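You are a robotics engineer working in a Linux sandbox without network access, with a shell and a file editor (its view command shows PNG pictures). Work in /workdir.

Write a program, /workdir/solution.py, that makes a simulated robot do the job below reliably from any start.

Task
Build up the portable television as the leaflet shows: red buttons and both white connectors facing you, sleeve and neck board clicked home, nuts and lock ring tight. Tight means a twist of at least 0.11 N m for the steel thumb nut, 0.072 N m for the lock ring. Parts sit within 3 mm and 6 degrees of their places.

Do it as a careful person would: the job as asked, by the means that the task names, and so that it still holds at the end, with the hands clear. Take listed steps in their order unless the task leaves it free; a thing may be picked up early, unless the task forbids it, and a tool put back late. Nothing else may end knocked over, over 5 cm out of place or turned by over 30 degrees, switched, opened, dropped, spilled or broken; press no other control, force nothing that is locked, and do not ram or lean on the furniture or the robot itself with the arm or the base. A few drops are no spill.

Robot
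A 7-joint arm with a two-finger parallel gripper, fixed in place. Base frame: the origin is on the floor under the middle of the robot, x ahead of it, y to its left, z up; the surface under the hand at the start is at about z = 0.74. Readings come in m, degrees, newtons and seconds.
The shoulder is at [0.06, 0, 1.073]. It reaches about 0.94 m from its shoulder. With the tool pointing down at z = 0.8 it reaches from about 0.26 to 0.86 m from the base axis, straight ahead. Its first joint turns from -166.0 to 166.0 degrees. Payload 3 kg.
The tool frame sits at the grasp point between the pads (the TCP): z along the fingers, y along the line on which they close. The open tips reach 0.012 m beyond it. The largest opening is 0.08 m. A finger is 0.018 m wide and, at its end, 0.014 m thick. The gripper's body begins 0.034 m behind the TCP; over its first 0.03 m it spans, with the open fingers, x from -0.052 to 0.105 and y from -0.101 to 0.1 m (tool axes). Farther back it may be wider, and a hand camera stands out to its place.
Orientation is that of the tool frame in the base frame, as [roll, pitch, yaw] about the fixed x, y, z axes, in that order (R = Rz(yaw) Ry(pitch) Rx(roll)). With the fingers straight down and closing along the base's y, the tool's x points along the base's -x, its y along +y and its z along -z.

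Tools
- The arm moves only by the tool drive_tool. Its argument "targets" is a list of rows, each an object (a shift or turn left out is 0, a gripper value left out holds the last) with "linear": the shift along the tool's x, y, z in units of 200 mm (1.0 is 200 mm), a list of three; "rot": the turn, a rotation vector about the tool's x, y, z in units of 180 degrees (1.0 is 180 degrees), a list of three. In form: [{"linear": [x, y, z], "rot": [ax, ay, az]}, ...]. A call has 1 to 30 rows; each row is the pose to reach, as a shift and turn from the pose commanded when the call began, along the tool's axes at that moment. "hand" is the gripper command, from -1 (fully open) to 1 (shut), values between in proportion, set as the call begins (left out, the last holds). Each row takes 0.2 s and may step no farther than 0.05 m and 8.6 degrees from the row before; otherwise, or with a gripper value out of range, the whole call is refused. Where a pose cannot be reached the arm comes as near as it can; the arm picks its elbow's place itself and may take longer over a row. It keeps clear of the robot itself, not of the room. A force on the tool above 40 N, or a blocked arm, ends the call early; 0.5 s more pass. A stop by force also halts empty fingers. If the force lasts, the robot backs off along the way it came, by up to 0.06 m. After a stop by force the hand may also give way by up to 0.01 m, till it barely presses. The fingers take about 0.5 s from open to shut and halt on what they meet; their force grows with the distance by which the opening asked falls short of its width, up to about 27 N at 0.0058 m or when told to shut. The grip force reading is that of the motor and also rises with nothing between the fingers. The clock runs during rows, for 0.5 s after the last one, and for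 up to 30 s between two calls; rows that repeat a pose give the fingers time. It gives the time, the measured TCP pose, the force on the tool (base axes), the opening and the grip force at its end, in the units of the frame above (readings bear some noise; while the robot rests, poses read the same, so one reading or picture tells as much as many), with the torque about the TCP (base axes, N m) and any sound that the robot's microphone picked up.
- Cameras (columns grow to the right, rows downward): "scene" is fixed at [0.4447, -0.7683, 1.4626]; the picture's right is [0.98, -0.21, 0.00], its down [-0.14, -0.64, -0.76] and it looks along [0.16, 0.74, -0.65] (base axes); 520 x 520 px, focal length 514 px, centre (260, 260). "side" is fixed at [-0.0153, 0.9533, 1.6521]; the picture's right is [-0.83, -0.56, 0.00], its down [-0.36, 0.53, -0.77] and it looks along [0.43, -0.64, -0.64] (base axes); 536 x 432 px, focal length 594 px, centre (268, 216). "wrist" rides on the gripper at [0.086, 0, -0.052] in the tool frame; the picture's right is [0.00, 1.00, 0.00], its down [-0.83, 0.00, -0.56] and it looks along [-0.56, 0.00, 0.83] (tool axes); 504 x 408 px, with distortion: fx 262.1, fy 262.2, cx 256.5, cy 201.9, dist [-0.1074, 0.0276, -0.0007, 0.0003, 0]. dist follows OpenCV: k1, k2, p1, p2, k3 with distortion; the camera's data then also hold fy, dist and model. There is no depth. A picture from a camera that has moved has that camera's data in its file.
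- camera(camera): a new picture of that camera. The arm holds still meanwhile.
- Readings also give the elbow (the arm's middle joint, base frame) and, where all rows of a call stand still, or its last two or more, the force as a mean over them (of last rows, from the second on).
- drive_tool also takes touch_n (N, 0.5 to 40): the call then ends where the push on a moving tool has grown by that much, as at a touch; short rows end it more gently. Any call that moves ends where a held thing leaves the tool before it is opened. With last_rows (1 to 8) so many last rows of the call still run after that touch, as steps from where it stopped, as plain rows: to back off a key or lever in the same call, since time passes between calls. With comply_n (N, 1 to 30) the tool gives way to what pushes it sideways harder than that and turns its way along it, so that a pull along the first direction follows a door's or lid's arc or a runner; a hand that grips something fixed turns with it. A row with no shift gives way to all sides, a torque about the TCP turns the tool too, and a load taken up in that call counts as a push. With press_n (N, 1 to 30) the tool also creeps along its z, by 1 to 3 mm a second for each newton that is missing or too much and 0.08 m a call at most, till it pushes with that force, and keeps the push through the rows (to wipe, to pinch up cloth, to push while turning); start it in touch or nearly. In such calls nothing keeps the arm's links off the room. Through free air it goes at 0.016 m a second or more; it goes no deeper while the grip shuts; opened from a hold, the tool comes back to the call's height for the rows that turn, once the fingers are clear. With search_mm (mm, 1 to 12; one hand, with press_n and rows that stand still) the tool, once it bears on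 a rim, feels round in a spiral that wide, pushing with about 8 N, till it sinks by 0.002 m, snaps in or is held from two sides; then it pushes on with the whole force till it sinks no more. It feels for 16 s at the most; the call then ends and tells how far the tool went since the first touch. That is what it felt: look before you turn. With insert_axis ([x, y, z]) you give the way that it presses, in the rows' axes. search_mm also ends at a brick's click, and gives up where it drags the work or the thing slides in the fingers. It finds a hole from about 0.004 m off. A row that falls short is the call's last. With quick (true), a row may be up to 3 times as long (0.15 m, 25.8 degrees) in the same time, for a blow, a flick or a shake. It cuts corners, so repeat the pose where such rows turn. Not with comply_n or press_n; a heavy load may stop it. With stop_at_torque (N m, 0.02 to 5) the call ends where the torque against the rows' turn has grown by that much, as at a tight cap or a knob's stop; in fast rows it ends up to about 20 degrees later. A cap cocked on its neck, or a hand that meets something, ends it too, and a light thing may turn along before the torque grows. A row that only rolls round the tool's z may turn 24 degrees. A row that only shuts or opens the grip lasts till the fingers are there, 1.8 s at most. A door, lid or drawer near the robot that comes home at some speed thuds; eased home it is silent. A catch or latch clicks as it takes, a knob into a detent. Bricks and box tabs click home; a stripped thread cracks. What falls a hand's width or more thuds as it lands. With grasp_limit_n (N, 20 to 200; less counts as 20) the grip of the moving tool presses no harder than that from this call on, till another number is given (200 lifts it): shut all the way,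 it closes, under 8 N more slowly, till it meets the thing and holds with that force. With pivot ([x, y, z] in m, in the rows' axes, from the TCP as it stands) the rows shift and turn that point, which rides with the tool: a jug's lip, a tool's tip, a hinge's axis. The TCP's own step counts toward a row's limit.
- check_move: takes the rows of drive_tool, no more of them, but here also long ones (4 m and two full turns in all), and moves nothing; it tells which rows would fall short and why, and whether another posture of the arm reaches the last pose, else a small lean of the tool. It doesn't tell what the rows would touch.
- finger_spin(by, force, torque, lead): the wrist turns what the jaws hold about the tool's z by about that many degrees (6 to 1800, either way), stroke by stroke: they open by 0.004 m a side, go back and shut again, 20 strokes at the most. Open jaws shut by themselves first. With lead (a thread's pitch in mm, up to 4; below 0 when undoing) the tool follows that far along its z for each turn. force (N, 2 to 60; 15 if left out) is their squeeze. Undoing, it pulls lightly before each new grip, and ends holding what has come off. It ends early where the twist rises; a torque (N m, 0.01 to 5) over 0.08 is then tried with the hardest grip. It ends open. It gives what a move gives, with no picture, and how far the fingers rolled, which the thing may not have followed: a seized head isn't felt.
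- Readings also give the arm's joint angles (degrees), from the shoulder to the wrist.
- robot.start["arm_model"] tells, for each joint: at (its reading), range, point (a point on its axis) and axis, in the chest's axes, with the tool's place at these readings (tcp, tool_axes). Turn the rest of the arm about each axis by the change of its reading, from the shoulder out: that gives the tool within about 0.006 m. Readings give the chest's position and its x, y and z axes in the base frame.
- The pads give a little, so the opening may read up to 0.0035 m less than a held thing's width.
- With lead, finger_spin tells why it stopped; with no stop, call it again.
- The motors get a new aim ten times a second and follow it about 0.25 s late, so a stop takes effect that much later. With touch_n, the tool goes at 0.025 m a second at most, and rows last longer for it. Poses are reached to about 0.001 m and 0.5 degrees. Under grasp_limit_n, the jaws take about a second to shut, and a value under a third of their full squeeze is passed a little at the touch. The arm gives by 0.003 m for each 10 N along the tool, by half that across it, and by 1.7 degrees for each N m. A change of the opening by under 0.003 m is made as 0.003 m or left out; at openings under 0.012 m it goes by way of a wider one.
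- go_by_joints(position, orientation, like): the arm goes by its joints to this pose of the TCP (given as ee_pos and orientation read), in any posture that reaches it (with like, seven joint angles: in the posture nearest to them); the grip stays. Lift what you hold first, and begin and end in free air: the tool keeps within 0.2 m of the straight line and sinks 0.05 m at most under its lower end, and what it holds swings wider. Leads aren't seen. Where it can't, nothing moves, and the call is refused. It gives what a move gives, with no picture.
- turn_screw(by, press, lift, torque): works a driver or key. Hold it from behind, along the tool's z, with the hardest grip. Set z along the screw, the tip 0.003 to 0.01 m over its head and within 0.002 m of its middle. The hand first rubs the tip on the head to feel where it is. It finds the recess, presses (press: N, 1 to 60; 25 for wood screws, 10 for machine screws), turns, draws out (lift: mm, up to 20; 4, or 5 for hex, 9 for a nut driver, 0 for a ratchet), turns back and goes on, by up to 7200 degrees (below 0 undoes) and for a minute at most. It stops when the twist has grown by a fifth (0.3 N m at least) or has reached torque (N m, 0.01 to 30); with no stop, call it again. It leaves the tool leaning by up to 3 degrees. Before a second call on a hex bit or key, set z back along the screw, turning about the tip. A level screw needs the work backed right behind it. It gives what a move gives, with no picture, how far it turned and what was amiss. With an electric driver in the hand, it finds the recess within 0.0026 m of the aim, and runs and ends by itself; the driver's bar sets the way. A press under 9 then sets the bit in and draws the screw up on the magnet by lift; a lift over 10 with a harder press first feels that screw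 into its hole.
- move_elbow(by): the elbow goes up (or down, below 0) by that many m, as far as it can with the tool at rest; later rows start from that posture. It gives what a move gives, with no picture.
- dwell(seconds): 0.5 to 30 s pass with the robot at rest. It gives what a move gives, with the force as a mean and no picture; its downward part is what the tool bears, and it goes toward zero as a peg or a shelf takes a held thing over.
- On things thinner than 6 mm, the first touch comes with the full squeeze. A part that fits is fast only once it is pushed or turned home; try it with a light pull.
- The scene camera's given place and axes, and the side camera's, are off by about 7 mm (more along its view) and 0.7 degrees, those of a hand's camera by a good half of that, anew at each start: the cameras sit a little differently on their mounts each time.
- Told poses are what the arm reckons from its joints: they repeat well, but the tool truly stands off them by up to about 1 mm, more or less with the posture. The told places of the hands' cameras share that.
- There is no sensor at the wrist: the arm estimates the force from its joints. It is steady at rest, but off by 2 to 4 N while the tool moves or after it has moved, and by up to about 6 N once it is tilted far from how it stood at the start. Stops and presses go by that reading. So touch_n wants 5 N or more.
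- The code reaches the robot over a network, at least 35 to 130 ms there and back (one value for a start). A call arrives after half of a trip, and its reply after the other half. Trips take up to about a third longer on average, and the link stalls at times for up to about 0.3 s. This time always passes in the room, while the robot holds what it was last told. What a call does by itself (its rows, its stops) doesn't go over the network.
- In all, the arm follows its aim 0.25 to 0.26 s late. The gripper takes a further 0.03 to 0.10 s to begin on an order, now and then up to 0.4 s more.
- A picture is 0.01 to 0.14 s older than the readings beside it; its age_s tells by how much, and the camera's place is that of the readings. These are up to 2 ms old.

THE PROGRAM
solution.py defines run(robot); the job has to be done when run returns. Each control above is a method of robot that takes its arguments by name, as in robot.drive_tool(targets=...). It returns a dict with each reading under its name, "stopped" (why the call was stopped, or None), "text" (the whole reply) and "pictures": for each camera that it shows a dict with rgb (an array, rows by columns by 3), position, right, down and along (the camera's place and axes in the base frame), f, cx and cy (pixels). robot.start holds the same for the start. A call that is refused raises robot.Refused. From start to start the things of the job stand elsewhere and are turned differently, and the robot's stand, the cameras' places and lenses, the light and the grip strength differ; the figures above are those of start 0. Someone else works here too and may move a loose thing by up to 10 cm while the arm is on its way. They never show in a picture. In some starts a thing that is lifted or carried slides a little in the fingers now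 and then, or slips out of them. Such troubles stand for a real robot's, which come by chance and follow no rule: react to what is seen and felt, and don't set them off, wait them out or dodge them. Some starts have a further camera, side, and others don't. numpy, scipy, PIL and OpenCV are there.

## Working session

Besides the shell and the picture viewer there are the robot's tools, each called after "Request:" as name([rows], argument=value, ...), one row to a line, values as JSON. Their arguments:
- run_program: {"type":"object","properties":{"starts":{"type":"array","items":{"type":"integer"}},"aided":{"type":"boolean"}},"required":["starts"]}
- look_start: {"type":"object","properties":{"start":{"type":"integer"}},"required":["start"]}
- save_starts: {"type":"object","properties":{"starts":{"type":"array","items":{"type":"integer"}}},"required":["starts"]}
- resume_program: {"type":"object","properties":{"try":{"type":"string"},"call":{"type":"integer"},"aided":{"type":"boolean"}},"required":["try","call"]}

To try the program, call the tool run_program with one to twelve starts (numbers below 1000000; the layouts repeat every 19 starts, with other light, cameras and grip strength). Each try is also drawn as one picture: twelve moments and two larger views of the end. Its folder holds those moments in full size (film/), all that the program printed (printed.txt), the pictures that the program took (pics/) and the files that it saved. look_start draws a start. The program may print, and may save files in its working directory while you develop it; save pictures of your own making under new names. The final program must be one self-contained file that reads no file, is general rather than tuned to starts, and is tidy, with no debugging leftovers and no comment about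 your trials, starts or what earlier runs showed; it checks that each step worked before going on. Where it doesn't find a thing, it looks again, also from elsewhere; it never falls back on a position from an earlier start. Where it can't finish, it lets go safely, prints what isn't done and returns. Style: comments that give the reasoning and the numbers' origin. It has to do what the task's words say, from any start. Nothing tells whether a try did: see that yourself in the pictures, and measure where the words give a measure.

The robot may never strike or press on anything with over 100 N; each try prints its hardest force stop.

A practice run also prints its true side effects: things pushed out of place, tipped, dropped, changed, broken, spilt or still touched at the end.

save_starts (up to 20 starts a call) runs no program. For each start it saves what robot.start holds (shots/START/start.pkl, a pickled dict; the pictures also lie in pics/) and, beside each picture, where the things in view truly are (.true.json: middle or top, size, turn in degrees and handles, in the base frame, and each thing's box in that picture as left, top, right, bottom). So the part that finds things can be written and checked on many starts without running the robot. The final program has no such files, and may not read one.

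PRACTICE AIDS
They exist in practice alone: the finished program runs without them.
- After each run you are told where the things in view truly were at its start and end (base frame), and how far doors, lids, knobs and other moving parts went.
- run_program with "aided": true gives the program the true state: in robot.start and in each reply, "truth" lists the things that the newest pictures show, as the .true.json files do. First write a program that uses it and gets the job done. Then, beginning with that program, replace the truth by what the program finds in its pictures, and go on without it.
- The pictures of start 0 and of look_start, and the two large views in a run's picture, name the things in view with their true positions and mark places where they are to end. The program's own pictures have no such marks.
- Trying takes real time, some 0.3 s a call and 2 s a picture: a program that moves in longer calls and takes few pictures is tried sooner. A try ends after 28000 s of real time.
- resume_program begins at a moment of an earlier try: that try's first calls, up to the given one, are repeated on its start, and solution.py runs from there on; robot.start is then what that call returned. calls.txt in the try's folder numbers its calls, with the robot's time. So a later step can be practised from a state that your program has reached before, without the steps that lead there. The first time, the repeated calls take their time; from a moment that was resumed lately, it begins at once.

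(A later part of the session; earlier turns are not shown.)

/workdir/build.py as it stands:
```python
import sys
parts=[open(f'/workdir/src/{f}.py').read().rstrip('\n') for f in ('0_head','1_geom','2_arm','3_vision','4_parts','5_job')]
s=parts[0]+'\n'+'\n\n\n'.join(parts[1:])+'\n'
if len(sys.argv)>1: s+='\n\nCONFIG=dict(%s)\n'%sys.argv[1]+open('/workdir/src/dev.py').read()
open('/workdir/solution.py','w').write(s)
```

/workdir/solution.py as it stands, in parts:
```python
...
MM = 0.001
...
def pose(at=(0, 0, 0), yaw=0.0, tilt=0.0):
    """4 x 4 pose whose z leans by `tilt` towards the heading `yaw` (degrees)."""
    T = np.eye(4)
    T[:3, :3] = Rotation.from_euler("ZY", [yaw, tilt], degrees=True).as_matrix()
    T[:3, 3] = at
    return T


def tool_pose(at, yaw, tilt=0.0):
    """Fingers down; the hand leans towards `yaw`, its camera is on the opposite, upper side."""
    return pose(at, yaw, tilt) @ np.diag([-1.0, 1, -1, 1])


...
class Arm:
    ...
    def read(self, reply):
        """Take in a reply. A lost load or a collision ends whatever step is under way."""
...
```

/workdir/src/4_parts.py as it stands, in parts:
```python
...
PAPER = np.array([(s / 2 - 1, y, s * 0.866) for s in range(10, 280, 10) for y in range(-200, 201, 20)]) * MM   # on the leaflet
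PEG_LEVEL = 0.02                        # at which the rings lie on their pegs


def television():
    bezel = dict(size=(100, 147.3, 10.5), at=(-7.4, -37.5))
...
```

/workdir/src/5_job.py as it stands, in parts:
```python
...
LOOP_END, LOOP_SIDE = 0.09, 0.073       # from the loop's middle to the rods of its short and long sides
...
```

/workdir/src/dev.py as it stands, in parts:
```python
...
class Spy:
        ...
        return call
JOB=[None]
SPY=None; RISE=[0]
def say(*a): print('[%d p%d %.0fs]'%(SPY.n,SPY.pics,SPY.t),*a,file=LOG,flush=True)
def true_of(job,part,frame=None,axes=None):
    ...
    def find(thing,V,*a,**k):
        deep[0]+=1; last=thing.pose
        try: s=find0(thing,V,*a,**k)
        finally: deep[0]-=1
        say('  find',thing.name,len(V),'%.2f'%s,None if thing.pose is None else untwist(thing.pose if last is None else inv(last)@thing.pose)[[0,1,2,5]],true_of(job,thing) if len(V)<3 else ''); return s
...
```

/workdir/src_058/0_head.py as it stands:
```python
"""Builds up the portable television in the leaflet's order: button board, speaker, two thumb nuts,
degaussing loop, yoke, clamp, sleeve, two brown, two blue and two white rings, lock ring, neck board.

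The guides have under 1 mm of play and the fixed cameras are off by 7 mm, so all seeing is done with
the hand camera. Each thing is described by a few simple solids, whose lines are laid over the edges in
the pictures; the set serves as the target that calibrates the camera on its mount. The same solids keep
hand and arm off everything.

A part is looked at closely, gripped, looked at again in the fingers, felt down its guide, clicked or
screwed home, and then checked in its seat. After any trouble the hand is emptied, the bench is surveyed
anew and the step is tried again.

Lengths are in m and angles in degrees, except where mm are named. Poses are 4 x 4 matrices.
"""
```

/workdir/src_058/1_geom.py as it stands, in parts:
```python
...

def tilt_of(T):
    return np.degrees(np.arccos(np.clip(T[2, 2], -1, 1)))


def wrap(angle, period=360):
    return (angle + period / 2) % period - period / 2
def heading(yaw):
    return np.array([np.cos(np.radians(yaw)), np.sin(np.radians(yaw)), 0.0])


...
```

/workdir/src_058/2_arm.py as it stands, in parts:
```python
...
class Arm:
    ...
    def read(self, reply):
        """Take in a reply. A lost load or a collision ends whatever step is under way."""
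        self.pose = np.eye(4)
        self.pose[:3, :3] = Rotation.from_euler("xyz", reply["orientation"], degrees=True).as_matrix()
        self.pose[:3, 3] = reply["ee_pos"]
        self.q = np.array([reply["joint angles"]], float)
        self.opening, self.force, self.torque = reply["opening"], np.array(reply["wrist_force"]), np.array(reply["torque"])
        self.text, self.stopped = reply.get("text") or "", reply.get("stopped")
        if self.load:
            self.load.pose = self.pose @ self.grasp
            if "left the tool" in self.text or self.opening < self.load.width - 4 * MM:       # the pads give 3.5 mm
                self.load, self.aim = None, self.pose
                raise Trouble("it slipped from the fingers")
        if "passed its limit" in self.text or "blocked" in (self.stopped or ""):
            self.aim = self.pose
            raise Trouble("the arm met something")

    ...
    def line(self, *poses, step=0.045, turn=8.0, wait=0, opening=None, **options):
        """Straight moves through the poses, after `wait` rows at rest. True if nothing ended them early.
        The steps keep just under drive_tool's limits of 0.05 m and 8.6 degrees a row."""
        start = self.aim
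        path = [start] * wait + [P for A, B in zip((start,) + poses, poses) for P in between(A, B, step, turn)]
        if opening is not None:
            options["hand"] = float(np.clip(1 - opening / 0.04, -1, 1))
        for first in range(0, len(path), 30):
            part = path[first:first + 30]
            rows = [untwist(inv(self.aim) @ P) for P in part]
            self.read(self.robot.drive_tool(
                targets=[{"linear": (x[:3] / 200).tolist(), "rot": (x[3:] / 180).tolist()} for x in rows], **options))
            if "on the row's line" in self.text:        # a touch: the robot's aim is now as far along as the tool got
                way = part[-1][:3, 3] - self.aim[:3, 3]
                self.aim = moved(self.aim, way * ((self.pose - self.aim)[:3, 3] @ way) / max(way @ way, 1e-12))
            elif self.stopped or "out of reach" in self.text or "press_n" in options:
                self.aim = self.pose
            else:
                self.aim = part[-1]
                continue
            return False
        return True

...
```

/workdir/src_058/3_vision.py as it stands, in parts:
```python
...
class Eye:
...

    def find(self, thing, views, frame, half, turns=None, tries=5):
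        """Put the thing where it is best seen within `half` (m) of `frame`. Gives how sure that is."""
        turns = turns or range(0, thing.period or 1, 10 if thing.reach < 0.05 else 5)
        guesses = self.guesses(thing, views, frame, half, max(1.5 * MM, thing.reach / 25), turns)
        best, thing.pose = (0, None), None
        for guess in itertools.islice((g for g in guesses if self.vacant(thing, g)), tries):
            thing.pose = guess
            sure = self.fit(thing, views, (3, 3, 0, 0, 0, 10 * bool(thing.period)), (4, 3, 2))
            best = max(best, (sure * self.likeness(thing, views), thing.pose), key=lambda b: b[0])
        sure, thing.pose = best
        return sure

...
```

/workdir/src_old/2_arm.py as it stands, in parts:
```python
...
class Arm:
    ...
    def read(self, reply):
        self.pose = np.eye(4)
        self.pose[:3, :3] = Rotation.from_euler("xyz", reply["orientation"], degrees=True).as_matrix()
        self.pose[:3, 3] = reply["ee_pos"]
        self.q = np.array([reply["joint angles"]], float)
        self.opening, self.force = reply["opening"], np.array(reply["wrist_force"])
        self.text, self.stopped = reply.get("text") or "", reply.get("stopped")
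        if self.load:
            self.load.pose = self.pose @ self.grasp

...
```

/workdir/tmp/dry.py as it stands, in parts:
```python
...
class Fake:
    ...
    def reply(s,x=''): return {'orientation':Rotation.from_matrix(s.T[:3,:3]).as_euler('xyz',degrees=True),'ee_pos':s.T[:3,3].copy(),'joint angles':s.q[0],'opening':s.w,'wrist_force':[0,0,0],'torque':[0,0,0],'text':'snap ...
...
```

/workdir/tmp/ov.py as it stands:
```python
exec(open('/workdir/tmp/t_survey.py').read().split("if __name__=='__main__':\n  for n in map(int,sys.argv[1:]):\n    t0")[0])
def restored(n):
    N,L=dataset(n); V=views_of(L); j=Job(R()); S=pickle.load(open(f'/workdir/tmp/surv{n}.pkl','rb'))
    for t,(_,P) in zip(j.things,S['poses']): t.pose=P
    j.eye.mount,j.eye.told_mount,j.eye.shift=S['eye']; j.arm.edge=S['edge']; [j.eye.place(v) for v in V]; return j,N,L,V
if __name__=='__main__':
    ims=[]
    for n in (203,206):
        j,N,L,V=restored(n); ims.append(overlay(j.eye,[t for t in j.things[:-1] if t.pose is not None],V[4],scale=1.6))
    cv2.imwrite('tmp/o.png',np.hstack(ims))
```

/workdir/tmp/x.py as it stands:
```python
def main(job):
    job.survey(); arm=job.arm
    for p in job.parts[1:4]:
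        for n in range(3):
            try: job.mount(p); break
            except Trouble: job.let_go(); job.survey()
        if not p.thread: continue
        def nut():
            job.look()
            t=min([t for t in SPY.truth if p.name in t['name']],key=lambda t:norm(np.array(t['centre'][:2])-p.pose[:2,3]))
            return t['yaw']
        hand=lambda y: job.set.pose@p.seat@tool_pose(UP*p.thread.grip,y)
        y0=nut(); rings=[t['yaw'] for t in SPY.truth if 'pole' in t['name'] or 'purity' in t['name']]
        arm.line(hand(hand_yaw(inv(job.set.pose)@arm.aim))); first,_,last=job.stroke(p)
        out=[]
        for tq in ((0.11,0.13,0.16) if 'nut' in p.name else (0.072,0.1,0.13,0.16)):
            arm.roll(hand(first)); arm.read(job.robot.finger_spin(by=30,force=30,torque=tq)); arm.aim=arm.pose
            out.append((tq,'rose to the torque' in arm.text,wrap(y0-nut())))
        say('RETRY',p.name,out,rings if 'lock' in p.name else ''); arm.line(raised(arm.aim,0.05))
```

View /workdir/runs/062_start22/film.png

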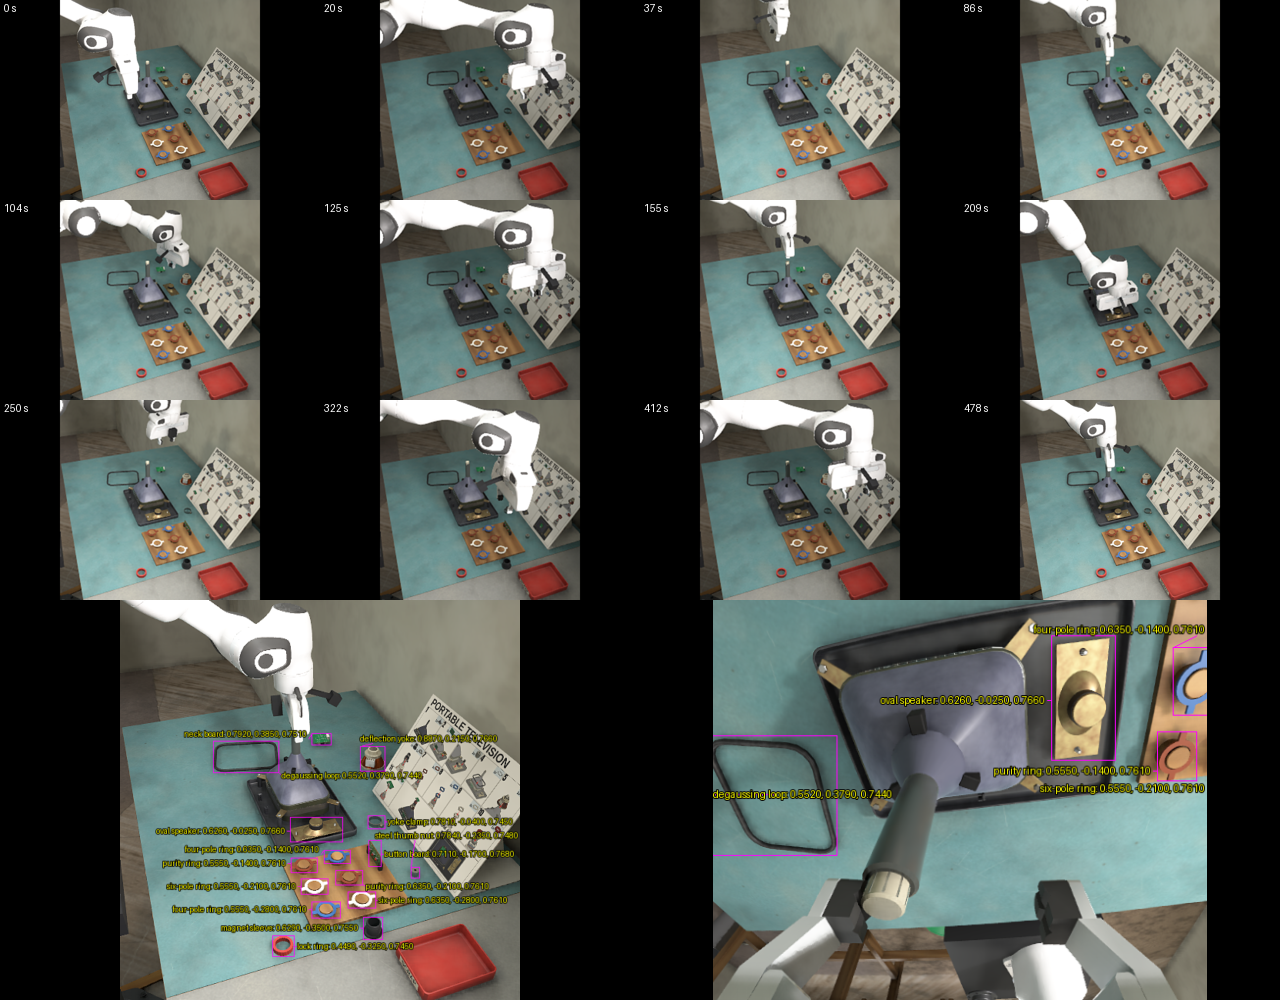

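```bash
cd /workdir && grep -v -E "find (white|blue|brown|lock|sleeve|clamp|neck|degauss|yoke|thumb)|fit tele" runs/062_start28/log.txt | cut -c1-190 | sed -n 1,24p; echo; grep -E "SPIN" runs/062_start2[568]/log.txt | grep -v "'by': 30," | sed -e "s/'torque: \[[^]]*\]', //" -e "s/stopped: the twist at the wrist //" -e "s/'force': 30, //" -e 's/runs.062_//' -e 's/log.txt//' | cut -c1-140
```

```text
[0 p0 0s]  > survey
[31 p10 38s]   fit peg board 10 0.62 [1.8 0.8 0.  0.  0.  0. ] 
[31 p10 38s]   fit leaflet 10 0.50 [ 0.5 -5.2  0.   0.   0.  -0.1] 
[31 p10 38s]   fit tray 10 0.55 [ 0.3 -0.2  0.   0.   0.   0.4] 
[44 p14 55s]   find speaker 14 0.41 [939.7  79.5 740.   77.9] 
[44 p14 55s]  > mount speaker
[48 p15 90s]   track speaker 0.20 [ 0.5 -1.2  0.   0.   0.   0.8] true [-12.2 -50.3   0. ] yaw 0 tilt 0
[48 p15 90s]   track speaker 0.20 [ 0.1 -0.   0.   0.   0.   0. ] true [-12.2 -50.3   0. ] yaw 0 tilt 0
[48 p15 90s]  !! mount it is not where it was
[48 p15 90s]  > let_go
[50 p15 92s]  > survey
[93 p29 143s]   find speaker 14 0.39 [988.5  59.1 740.   78.8] 
[93 p29 143s]  > mount speaker
[93 p29 143s]  !! mount the hand cannot get at it
[93 p29 143s]  > let_go
[95 p29 175s]  > survey
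[138 p43 230s]   find speaker 14 0.39 [988.3  58.9 740.   78.7] 
[138 p43 230s]  > mount speaker
[138 p43 230s]  !! mount the hand cannot get at it
[138 p43 230s]  > let_go
[140 p43 262s]  > survey
[183 p57 316s]   find speaker 14 0.37 [988.6  59.1 740.   78.8] 
[183 p57 316s]  > mount thumb nut
[187 p58 352s]   track thumb nut 0.76 [-0.  -0.3  0.   0.   0.   0. ] true [-0.8 -0.4  0. ] yaw 0 tilt 0

start25/:[180 p20 271s] SPIN {'by': 85.0, 'torque': 0.19} ['fingers rolled: 85.0']
start25/:[183 p20 287s] SPIN {'by': 85.0, 'torque': 0.19} ['fingers rolled: 38.0', 'rose to the torque asked for']
start25/:[186 p20 299s] SPIN {'by': 85.0, 'torque': 0.19} ['fingers rolled: 2.0', 'rose to the torque asked for']
start25/:[307 p27 482s] SPIN {'by': 85.0, 'torque': 0.19} ['fingers rolled: 85.0']
start25/:[310 p27 496s] SPIN {'by': 85.0, 'torque': 0.19} ['fingers rolled: 22.0', 'rose to the torque asked for']
start25/:[313 p27 513s] SPIN {'by': 85.0, 'torque': 0.19} ['fingers rolled: 85.0']
start25/:[316 p27 528s] SPIN {'by': 85.0, 'torque': 0.15200000000000002} ['fingers rolled: 22.0', 'rose to the torque asked for']
start26/:[162 p19 252s] SPIN {'by': 85.0, 'torque': 0.19} ['fingers rolled: 85.0']
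start26/:[165 p19 266s] SPIN {'by': 85.0, 'torque': 0.19} ['fingers rolled: 22.0', 'rose to the torque asked for']
start26/:[168 p19 279s] SPIN {'by': 85.0, 'torque': 0.19} ['fingers rolled: 2.0', 'rose to the torque asked for']
start26/:[287 p26 470s] SPIN {'by': 85.0, 'torque': 0.19} ['fingers rolled: 85.0']
start26/:[290 p26 484s] SPIN {'by': 85.0, 'torque': 0.19} ['fingers rolled: 22.0', 'rose to the torque asked for']
start26/:[293 p26 501s] SPIN {'by': 85.0, 'torque': 0.19} ['fingers rolled: 85.0']
start26/:[296 p26 514s] SPIN {'by': 85.0, 'torque': 0.15200000000000002} ['fingers rolled: 1.0', 'rose to the torque asked for']
start28/:[281 p59 481s] SPIN {'by': 85.0, 'torque': 0.19} ['fingers rolled: 85.0']
start28/:[284 p59 499s] SPIN {'by': 85.0, 'torque': 0.19} ['fingers rolled: 85.0']
start28/:[287 p59 515s] SPIN {'by': 85.0, 'torque': 0.19} ['fingers rolled: 58.0', 'rose to the torque asked for']
start28/:[290 p59 529s] SPIN {'by': 85.0, 'torque': 0.15200000000000002} ['fingers rolled: 22.0', 'rose to the torque asked for']
start28/:[409 p66 710s] SPIN {'by': 85.0, 'torque': 0.19} ['fingers rolled: 61.0', 'rose to the torque asked for']
start28/:[412 p66 723s] SPIN {'by': 85.0, 'torque': 0.19} ['fingers rolled: 2.0', 'rose to the torque asked for']
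```

```bash
cd /workdir && python3 build.py && python3 - <<'E'
import re,ast,collections
s=open('solution.py').read()
t=ast.parse(s)
defs=set()
for n in ast.walk(t):
    if isinstance(n,(ast.FunctionDef,ast.ClassDef)): defs.add(n.name)
    if isinstance(n,ast.Name) and isinstance(n.ctx,ast.Store): defs.add(n.id)
    if isinstance(n,ast.Attribute) and isinstance(n.ctx,ast.Store): defs.add(n.attr)
    if isinstance(n,ast.arg): defs.add(n.arg)
loads=collections.Counter()
for n in ast.walk(t):
    if isinstance(n,ast.Name) and isinstance(n.ctx,ast.Load): loads[n.id]+=1
    if isinstance(n,ast.Attribute) and isinstance(n.ctx,ast.Load): loads[n.attr]+=1
print([d for d in defs if not loads[d]])
print(len(s.split('\n')), max(len(l) for l in s.split('\n')), sum(len(l)>125 for l in s.split('\n')))
for w in ('press_n','\.torque','\.stopped','turns=None','\.force','\.slack','told_mount','def fit_set'):
    print(w,[i+1 for i,l in enumerate(s.split('\n')) if re.search(w,l)])
E
grep -n -i -E "\b(trial|start [0-9]|run [0-9]|debug|earlier run|TODO)" solution.py
```

```text
['_', 'tilt_of', 'score', 'run']
1505 128 4
press_n [421]
\.torque [346, 825, 1271]
\.stopped [347, 353, 421, 449, 450]
turns=None [738]
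\.force [346, 1246]
\.slack [845, 1101]
told_mount [558, 569, 570, 571, 576]
def fit_set [980]<stdin>:16: SyntaxWarning: invalid escape sequence '\.'
<stdin>:16: SyntaxWarning: invalid escape sequence '\.'
<stdin>:16: SyntaxWarning: invalid escape sequence '\.'
<stdin>:16: SyntaxWarning: invalid escape sequence '\.'
```

```bash
cd /workdir && grep -n "eye.find(\|turns = turns or" src/*.py | cut -c1-170; python3 - <<'E'
import re
def sub(p,a,b):
    s=open(p).read(); assert s.count(a)==1,(p,a,s.count(a)); open(p,'w').write(s.replace(a,b))
t='''def tilt_of(T):
    return np.degrees(np.arccos(np.clip(T[2, 2], -1, 1)))


'''
sub('src/1_geom.py',t,'')
sub('src/dev.py','JOB=[None]\n','JOB=[None]\ndef tilt_of(T): return np.degrees(np.arccos(np.clip(T[2, 2], -1, 1)))\n')
sub('src/2_arm.py',' or "press_n" in options:',':')
sub('src/2_arm.py','''self.opening, self.force, self.torque = reply["opening"], np.array(reply["wrist_force"]), np.array(reply["torque"])''','''self.opening, self.force = reply["opening"], np.array(reply["wrist_force"])''')
sub('src/3_vision.py','def find(self, thing, views, frame, half, turns=None, tries=5):','def find(self, thing, views, frame, half, tries):')
sub('src/3_vision.py','turns = turns or range(','turns = range(')
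sub('src/0_head.py','''A part is looked at closely, gripped, looked at again in the fingers, felt down its guide, clicked or
screwed home, and then checked in its seat. After any trouble the hand is emptied, the bench is surveyed
anew and the step is tried again.''','''A part is looked at closely, gripped, looked at again in the fingers, felt down its guide, clicked or
screwed home, and then checked in its seat. Yoke, clamp and rings turn freely on the neck, so a light
pinch sets their heading. After any trouble the hand is emptied, the bench is surveyed anew and the step
is tried again.''')
E
python3 build.py && python3 -c "
import ast;ast.parse(open('/workdir/solution.py').read())" && awk 'length>125{print FILENAME": "FNR": "$0}' src/[0-5]*.py; cat tmp/dry.py | head -30
```

```text
src/3_vision.py:246:        turns = turns or range(0, thing.period or 1, 10 if thing.reach < 0.05 else 5)
src/5_job.py:151:            if on_peg and self.eye.find(part, views, raised(self.pegs.pose, PEG_LEVEL), 0.11, tries=6) > PARTLY:
src/5_job.py:153:            if self.eye.find(part, views, BENCH, BENCH_HALF, tries=4) < FAR:
src/3_vision.py: 46:     xx, yy, xy = (cv2.GaussianBlur(cv2.transform(a * b, np.ones((1, 3))), (0, 0), 1) for a, b in ((gx, gx), (gy, gy), (gx, gy)))
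src/4_parts.py: 8: PAPER = np.array([(s / 2 - 1, y, s * 0.866) for s in range(10, 280, 10) for y in range(-200, 201, 20)]) * MM   # on the leaflet
src/5_job.py: 193:                         for (yaw, _, _, cost), G, r in zip(shapes, grips, room) if r > 2 and (spare == 16 or yaw in part.turns)]
src/5_job.py: 505:         grips = [far @ pose(tilt=-rise) @ pose((2 * LOOP_END, 0, 0), 0, 40) @ tool_pose((0, 0, 0), -90) for rise in (0, 20, 40)]
exec(open('/workdir/tmp/ov.py').read().split("if __name__=='__main__':\n    ims")[0])
class Fake:
    class Refused(Exception): pass
    def __init__(s):
        s.q=np.array([[22.1, -36.2, 0.4, 148.4, 0.3, 67.8, 22.2]]); s.T=forward(s.q)[0][0]; s.w=0.08; s.t=0; s.start=s.reply(); s.width=0; s.said=0
    def reply(s,x=''): return {'orientation':Rotation.from_matrix(s.T[:3,:3]).as_euler('xyz',degrees=True),'ee_pos':s.T[:3,3].copy(),'joint angles':s.q[0],'opening':s.w,'wrist_force':[0,0,0],'torque':[0,0,0],'text':'snap rose to the torque','time':s.t}
    def drive_tool(s,targets,hand=None,**k):
        T0=s.T
        for r in targets:
            last=s.T; s.T=T0@twist(np.r_[np.array(r['linear'])*200,np.array(r['rot'])*180]); s.q,ok=follow(s.q,s.T); s.t+=max(0.2,norm((s.T-last)[:3,3])/0.025*('touch_n' in k))
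            if not ok[0] and s.said!=s.width: s.said=s.width; print('!! not reached',s.width,s.T[:3,3],s.q)
        if hand is not None: s.w=max(s.width,(1-hand)*0.04)
        s.t+=0.6; return s.reply()
    def go_by_joints(s,position,orientation,like):
        s.t+=0.6+np.abs(s.q-like).max()/37; s.q=np.array([like]); s.T=forward(s.q)[0][0]; return s.reply()
    def finger_spin(s,**k): s.t+=10; return s.reply()
    def dwell(s,seconds): s.t+=seconds; return s.reply()
class V0:
    def __init__(s,T): s.hand=Thing('h',hand_shape(0.01),T)
for n in map(int,sys.argv[1:]):
    j0,N,L,V=restored(n); del V,L; F=Fake(); j=Job(F)
    for t,u in zip(j.things,j0.things): t.pose=u.pose
    j.arm.edge=j0.arm.edge; j.look=lambda: (F.dwell(0.7),V0(j.arm.pose))[1]; j.see=lambda p: 0*len([j.look()]); j.eye.spin=j.eye.fit=j.eye.track=lambda *a,**k: 0.5; j.arm.pose=j.arm.aim
    log=[]; pd=j.put_down
    def put_down(p): log.append('%s(t%d y%d r%.0f)'%(p.name[:6],tilt_of(j.arm.aim@tool_pose((0,0,0),0)),hand_yaw(inv(j.arm.grasp))%90,j.arm.hand_room(raised(j.arm.aim,-0.04)[None],p.width+0.008,[p])[0]/MM)); pd(p)
    sq=j.square_up
    def square(p,t): F.width=p.pinch[3]*MM; sq(p,t)
    j.square_up=square
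    st,pr=j.start_thread,j.press_rod; j.start_thread=lambda p:(st(p),True)[1]; j.press_rod=lambda *a:0*pr(*a)
    j.put_down=put_down; t0=time.time()
```

```bash
cd /workdir && python3 - <<'E'
def sub(p,a,b):
    s=open(p).read(); assert s.count(a)==1,(p,a,s.count(a)); open(p,'w').write(s.replace(a,b))
sub('src/3_vision.py','''    xx, yy, xy = (cv2.GaussianBlur(cv2.transform(a * b, np.ones((1, 3))), (0, 0), 1) for a, b in ((gx, gx), (gy, gy), (gx, gy)))''',
'''    xx, yy, xy = (cv2.GaussianBlur(cv2.transform(g, np.ones((1, 3))), (0, 0), 1) for g in (gx * gx, gy * gy, gx * gy))''')
sub('src/4_parts.py','''PAPER = np.array([(s / 2 - 1, y, s * 0.866) for s in range(10, 280, 10) for y in range(-200, 201, 20)]) * MM   # on the leaflet
PEG_LEVEL = 0.02                        # at which the rings lie on their pegs
''','''PEG_LEVEL = 0.02                        # at which the rings lie on their pegs
# Points all over the leaflet's face, which is mostly white.
PAPER = np.array([(s / 2 - 1, y, s * 0.866) for s in range(10, 280, 10) for y in range(-200, 201, 20)]) * MM
''')
sub('src/5_job.py','''                        for (yaw, _, _, cost), G, r in zip(shapes, grips, room) if r > 2 and (spare == 16 or yaw in part.turns)]''',
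'''                        for (yaw, _, _, cost), G, r in zip(shapes, grips, room)
                        if r > 2 and (spare == 16 or yaw in part.turns)]''')
sub('src/5_job.py','''        grips = [far @ pose(tilt=-rise) @ pose((2 * LOOP_END, 0, 0), 0, 40) @ tool_pose((0, 0, 0), -90) for rise in (0, 20, 40)]''',
'''        grips = [far @ pose(tilt=-rise) @ pose((2 * LOOP_END, 0, 0), 0, 40) @ tool_pose((0, 0, 0), -90)
                 for rise in (0, 20, 40)]''')
E
python3 build.py && timeout 500 python3 tmp/dry.py 190 2>&1 | tail -5 | cut -c1-250; rm -rf src_063; cp -r src src_063; tail -12 solution.py
```

```text
 
   FAIL yoke NameError("name 'tilt_of' is not defined") at [0.74 0.44]
 
   FAIL neck board NameError("name 'tilt_of' is not defined") at [0.87 0.21]

                    known = False
            else:
                return self.let_go()


def run(robot):
    job = Job(robot)
    job.build()
    with contextlib.suppress(*job.troubles):
        job.arm.line(raised(job.arm.aim, 0.08))
    left = [part.name for part in job.parts if not part.fitted]
    print("Not done: " + ", ".join(left) if left else "The television is built up.")
```

```bash
cd /workdir && sed -i '1a def tilt_of(T): return np.degrees(np.arccos(np.clip(T[2, 2], -1, 1)))' tmp/dry.py && timeout 550 python3 tmp/dry.py 190 2>&1 | tail -4 | cut -c1-300; grep -c CONFIG solution.py
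```

```text
190 0 sim 830 cpu 32 thumb (t10 y25 r13) yoke(t10 y89 r50) neck b(t20 y89 r25)
0
```

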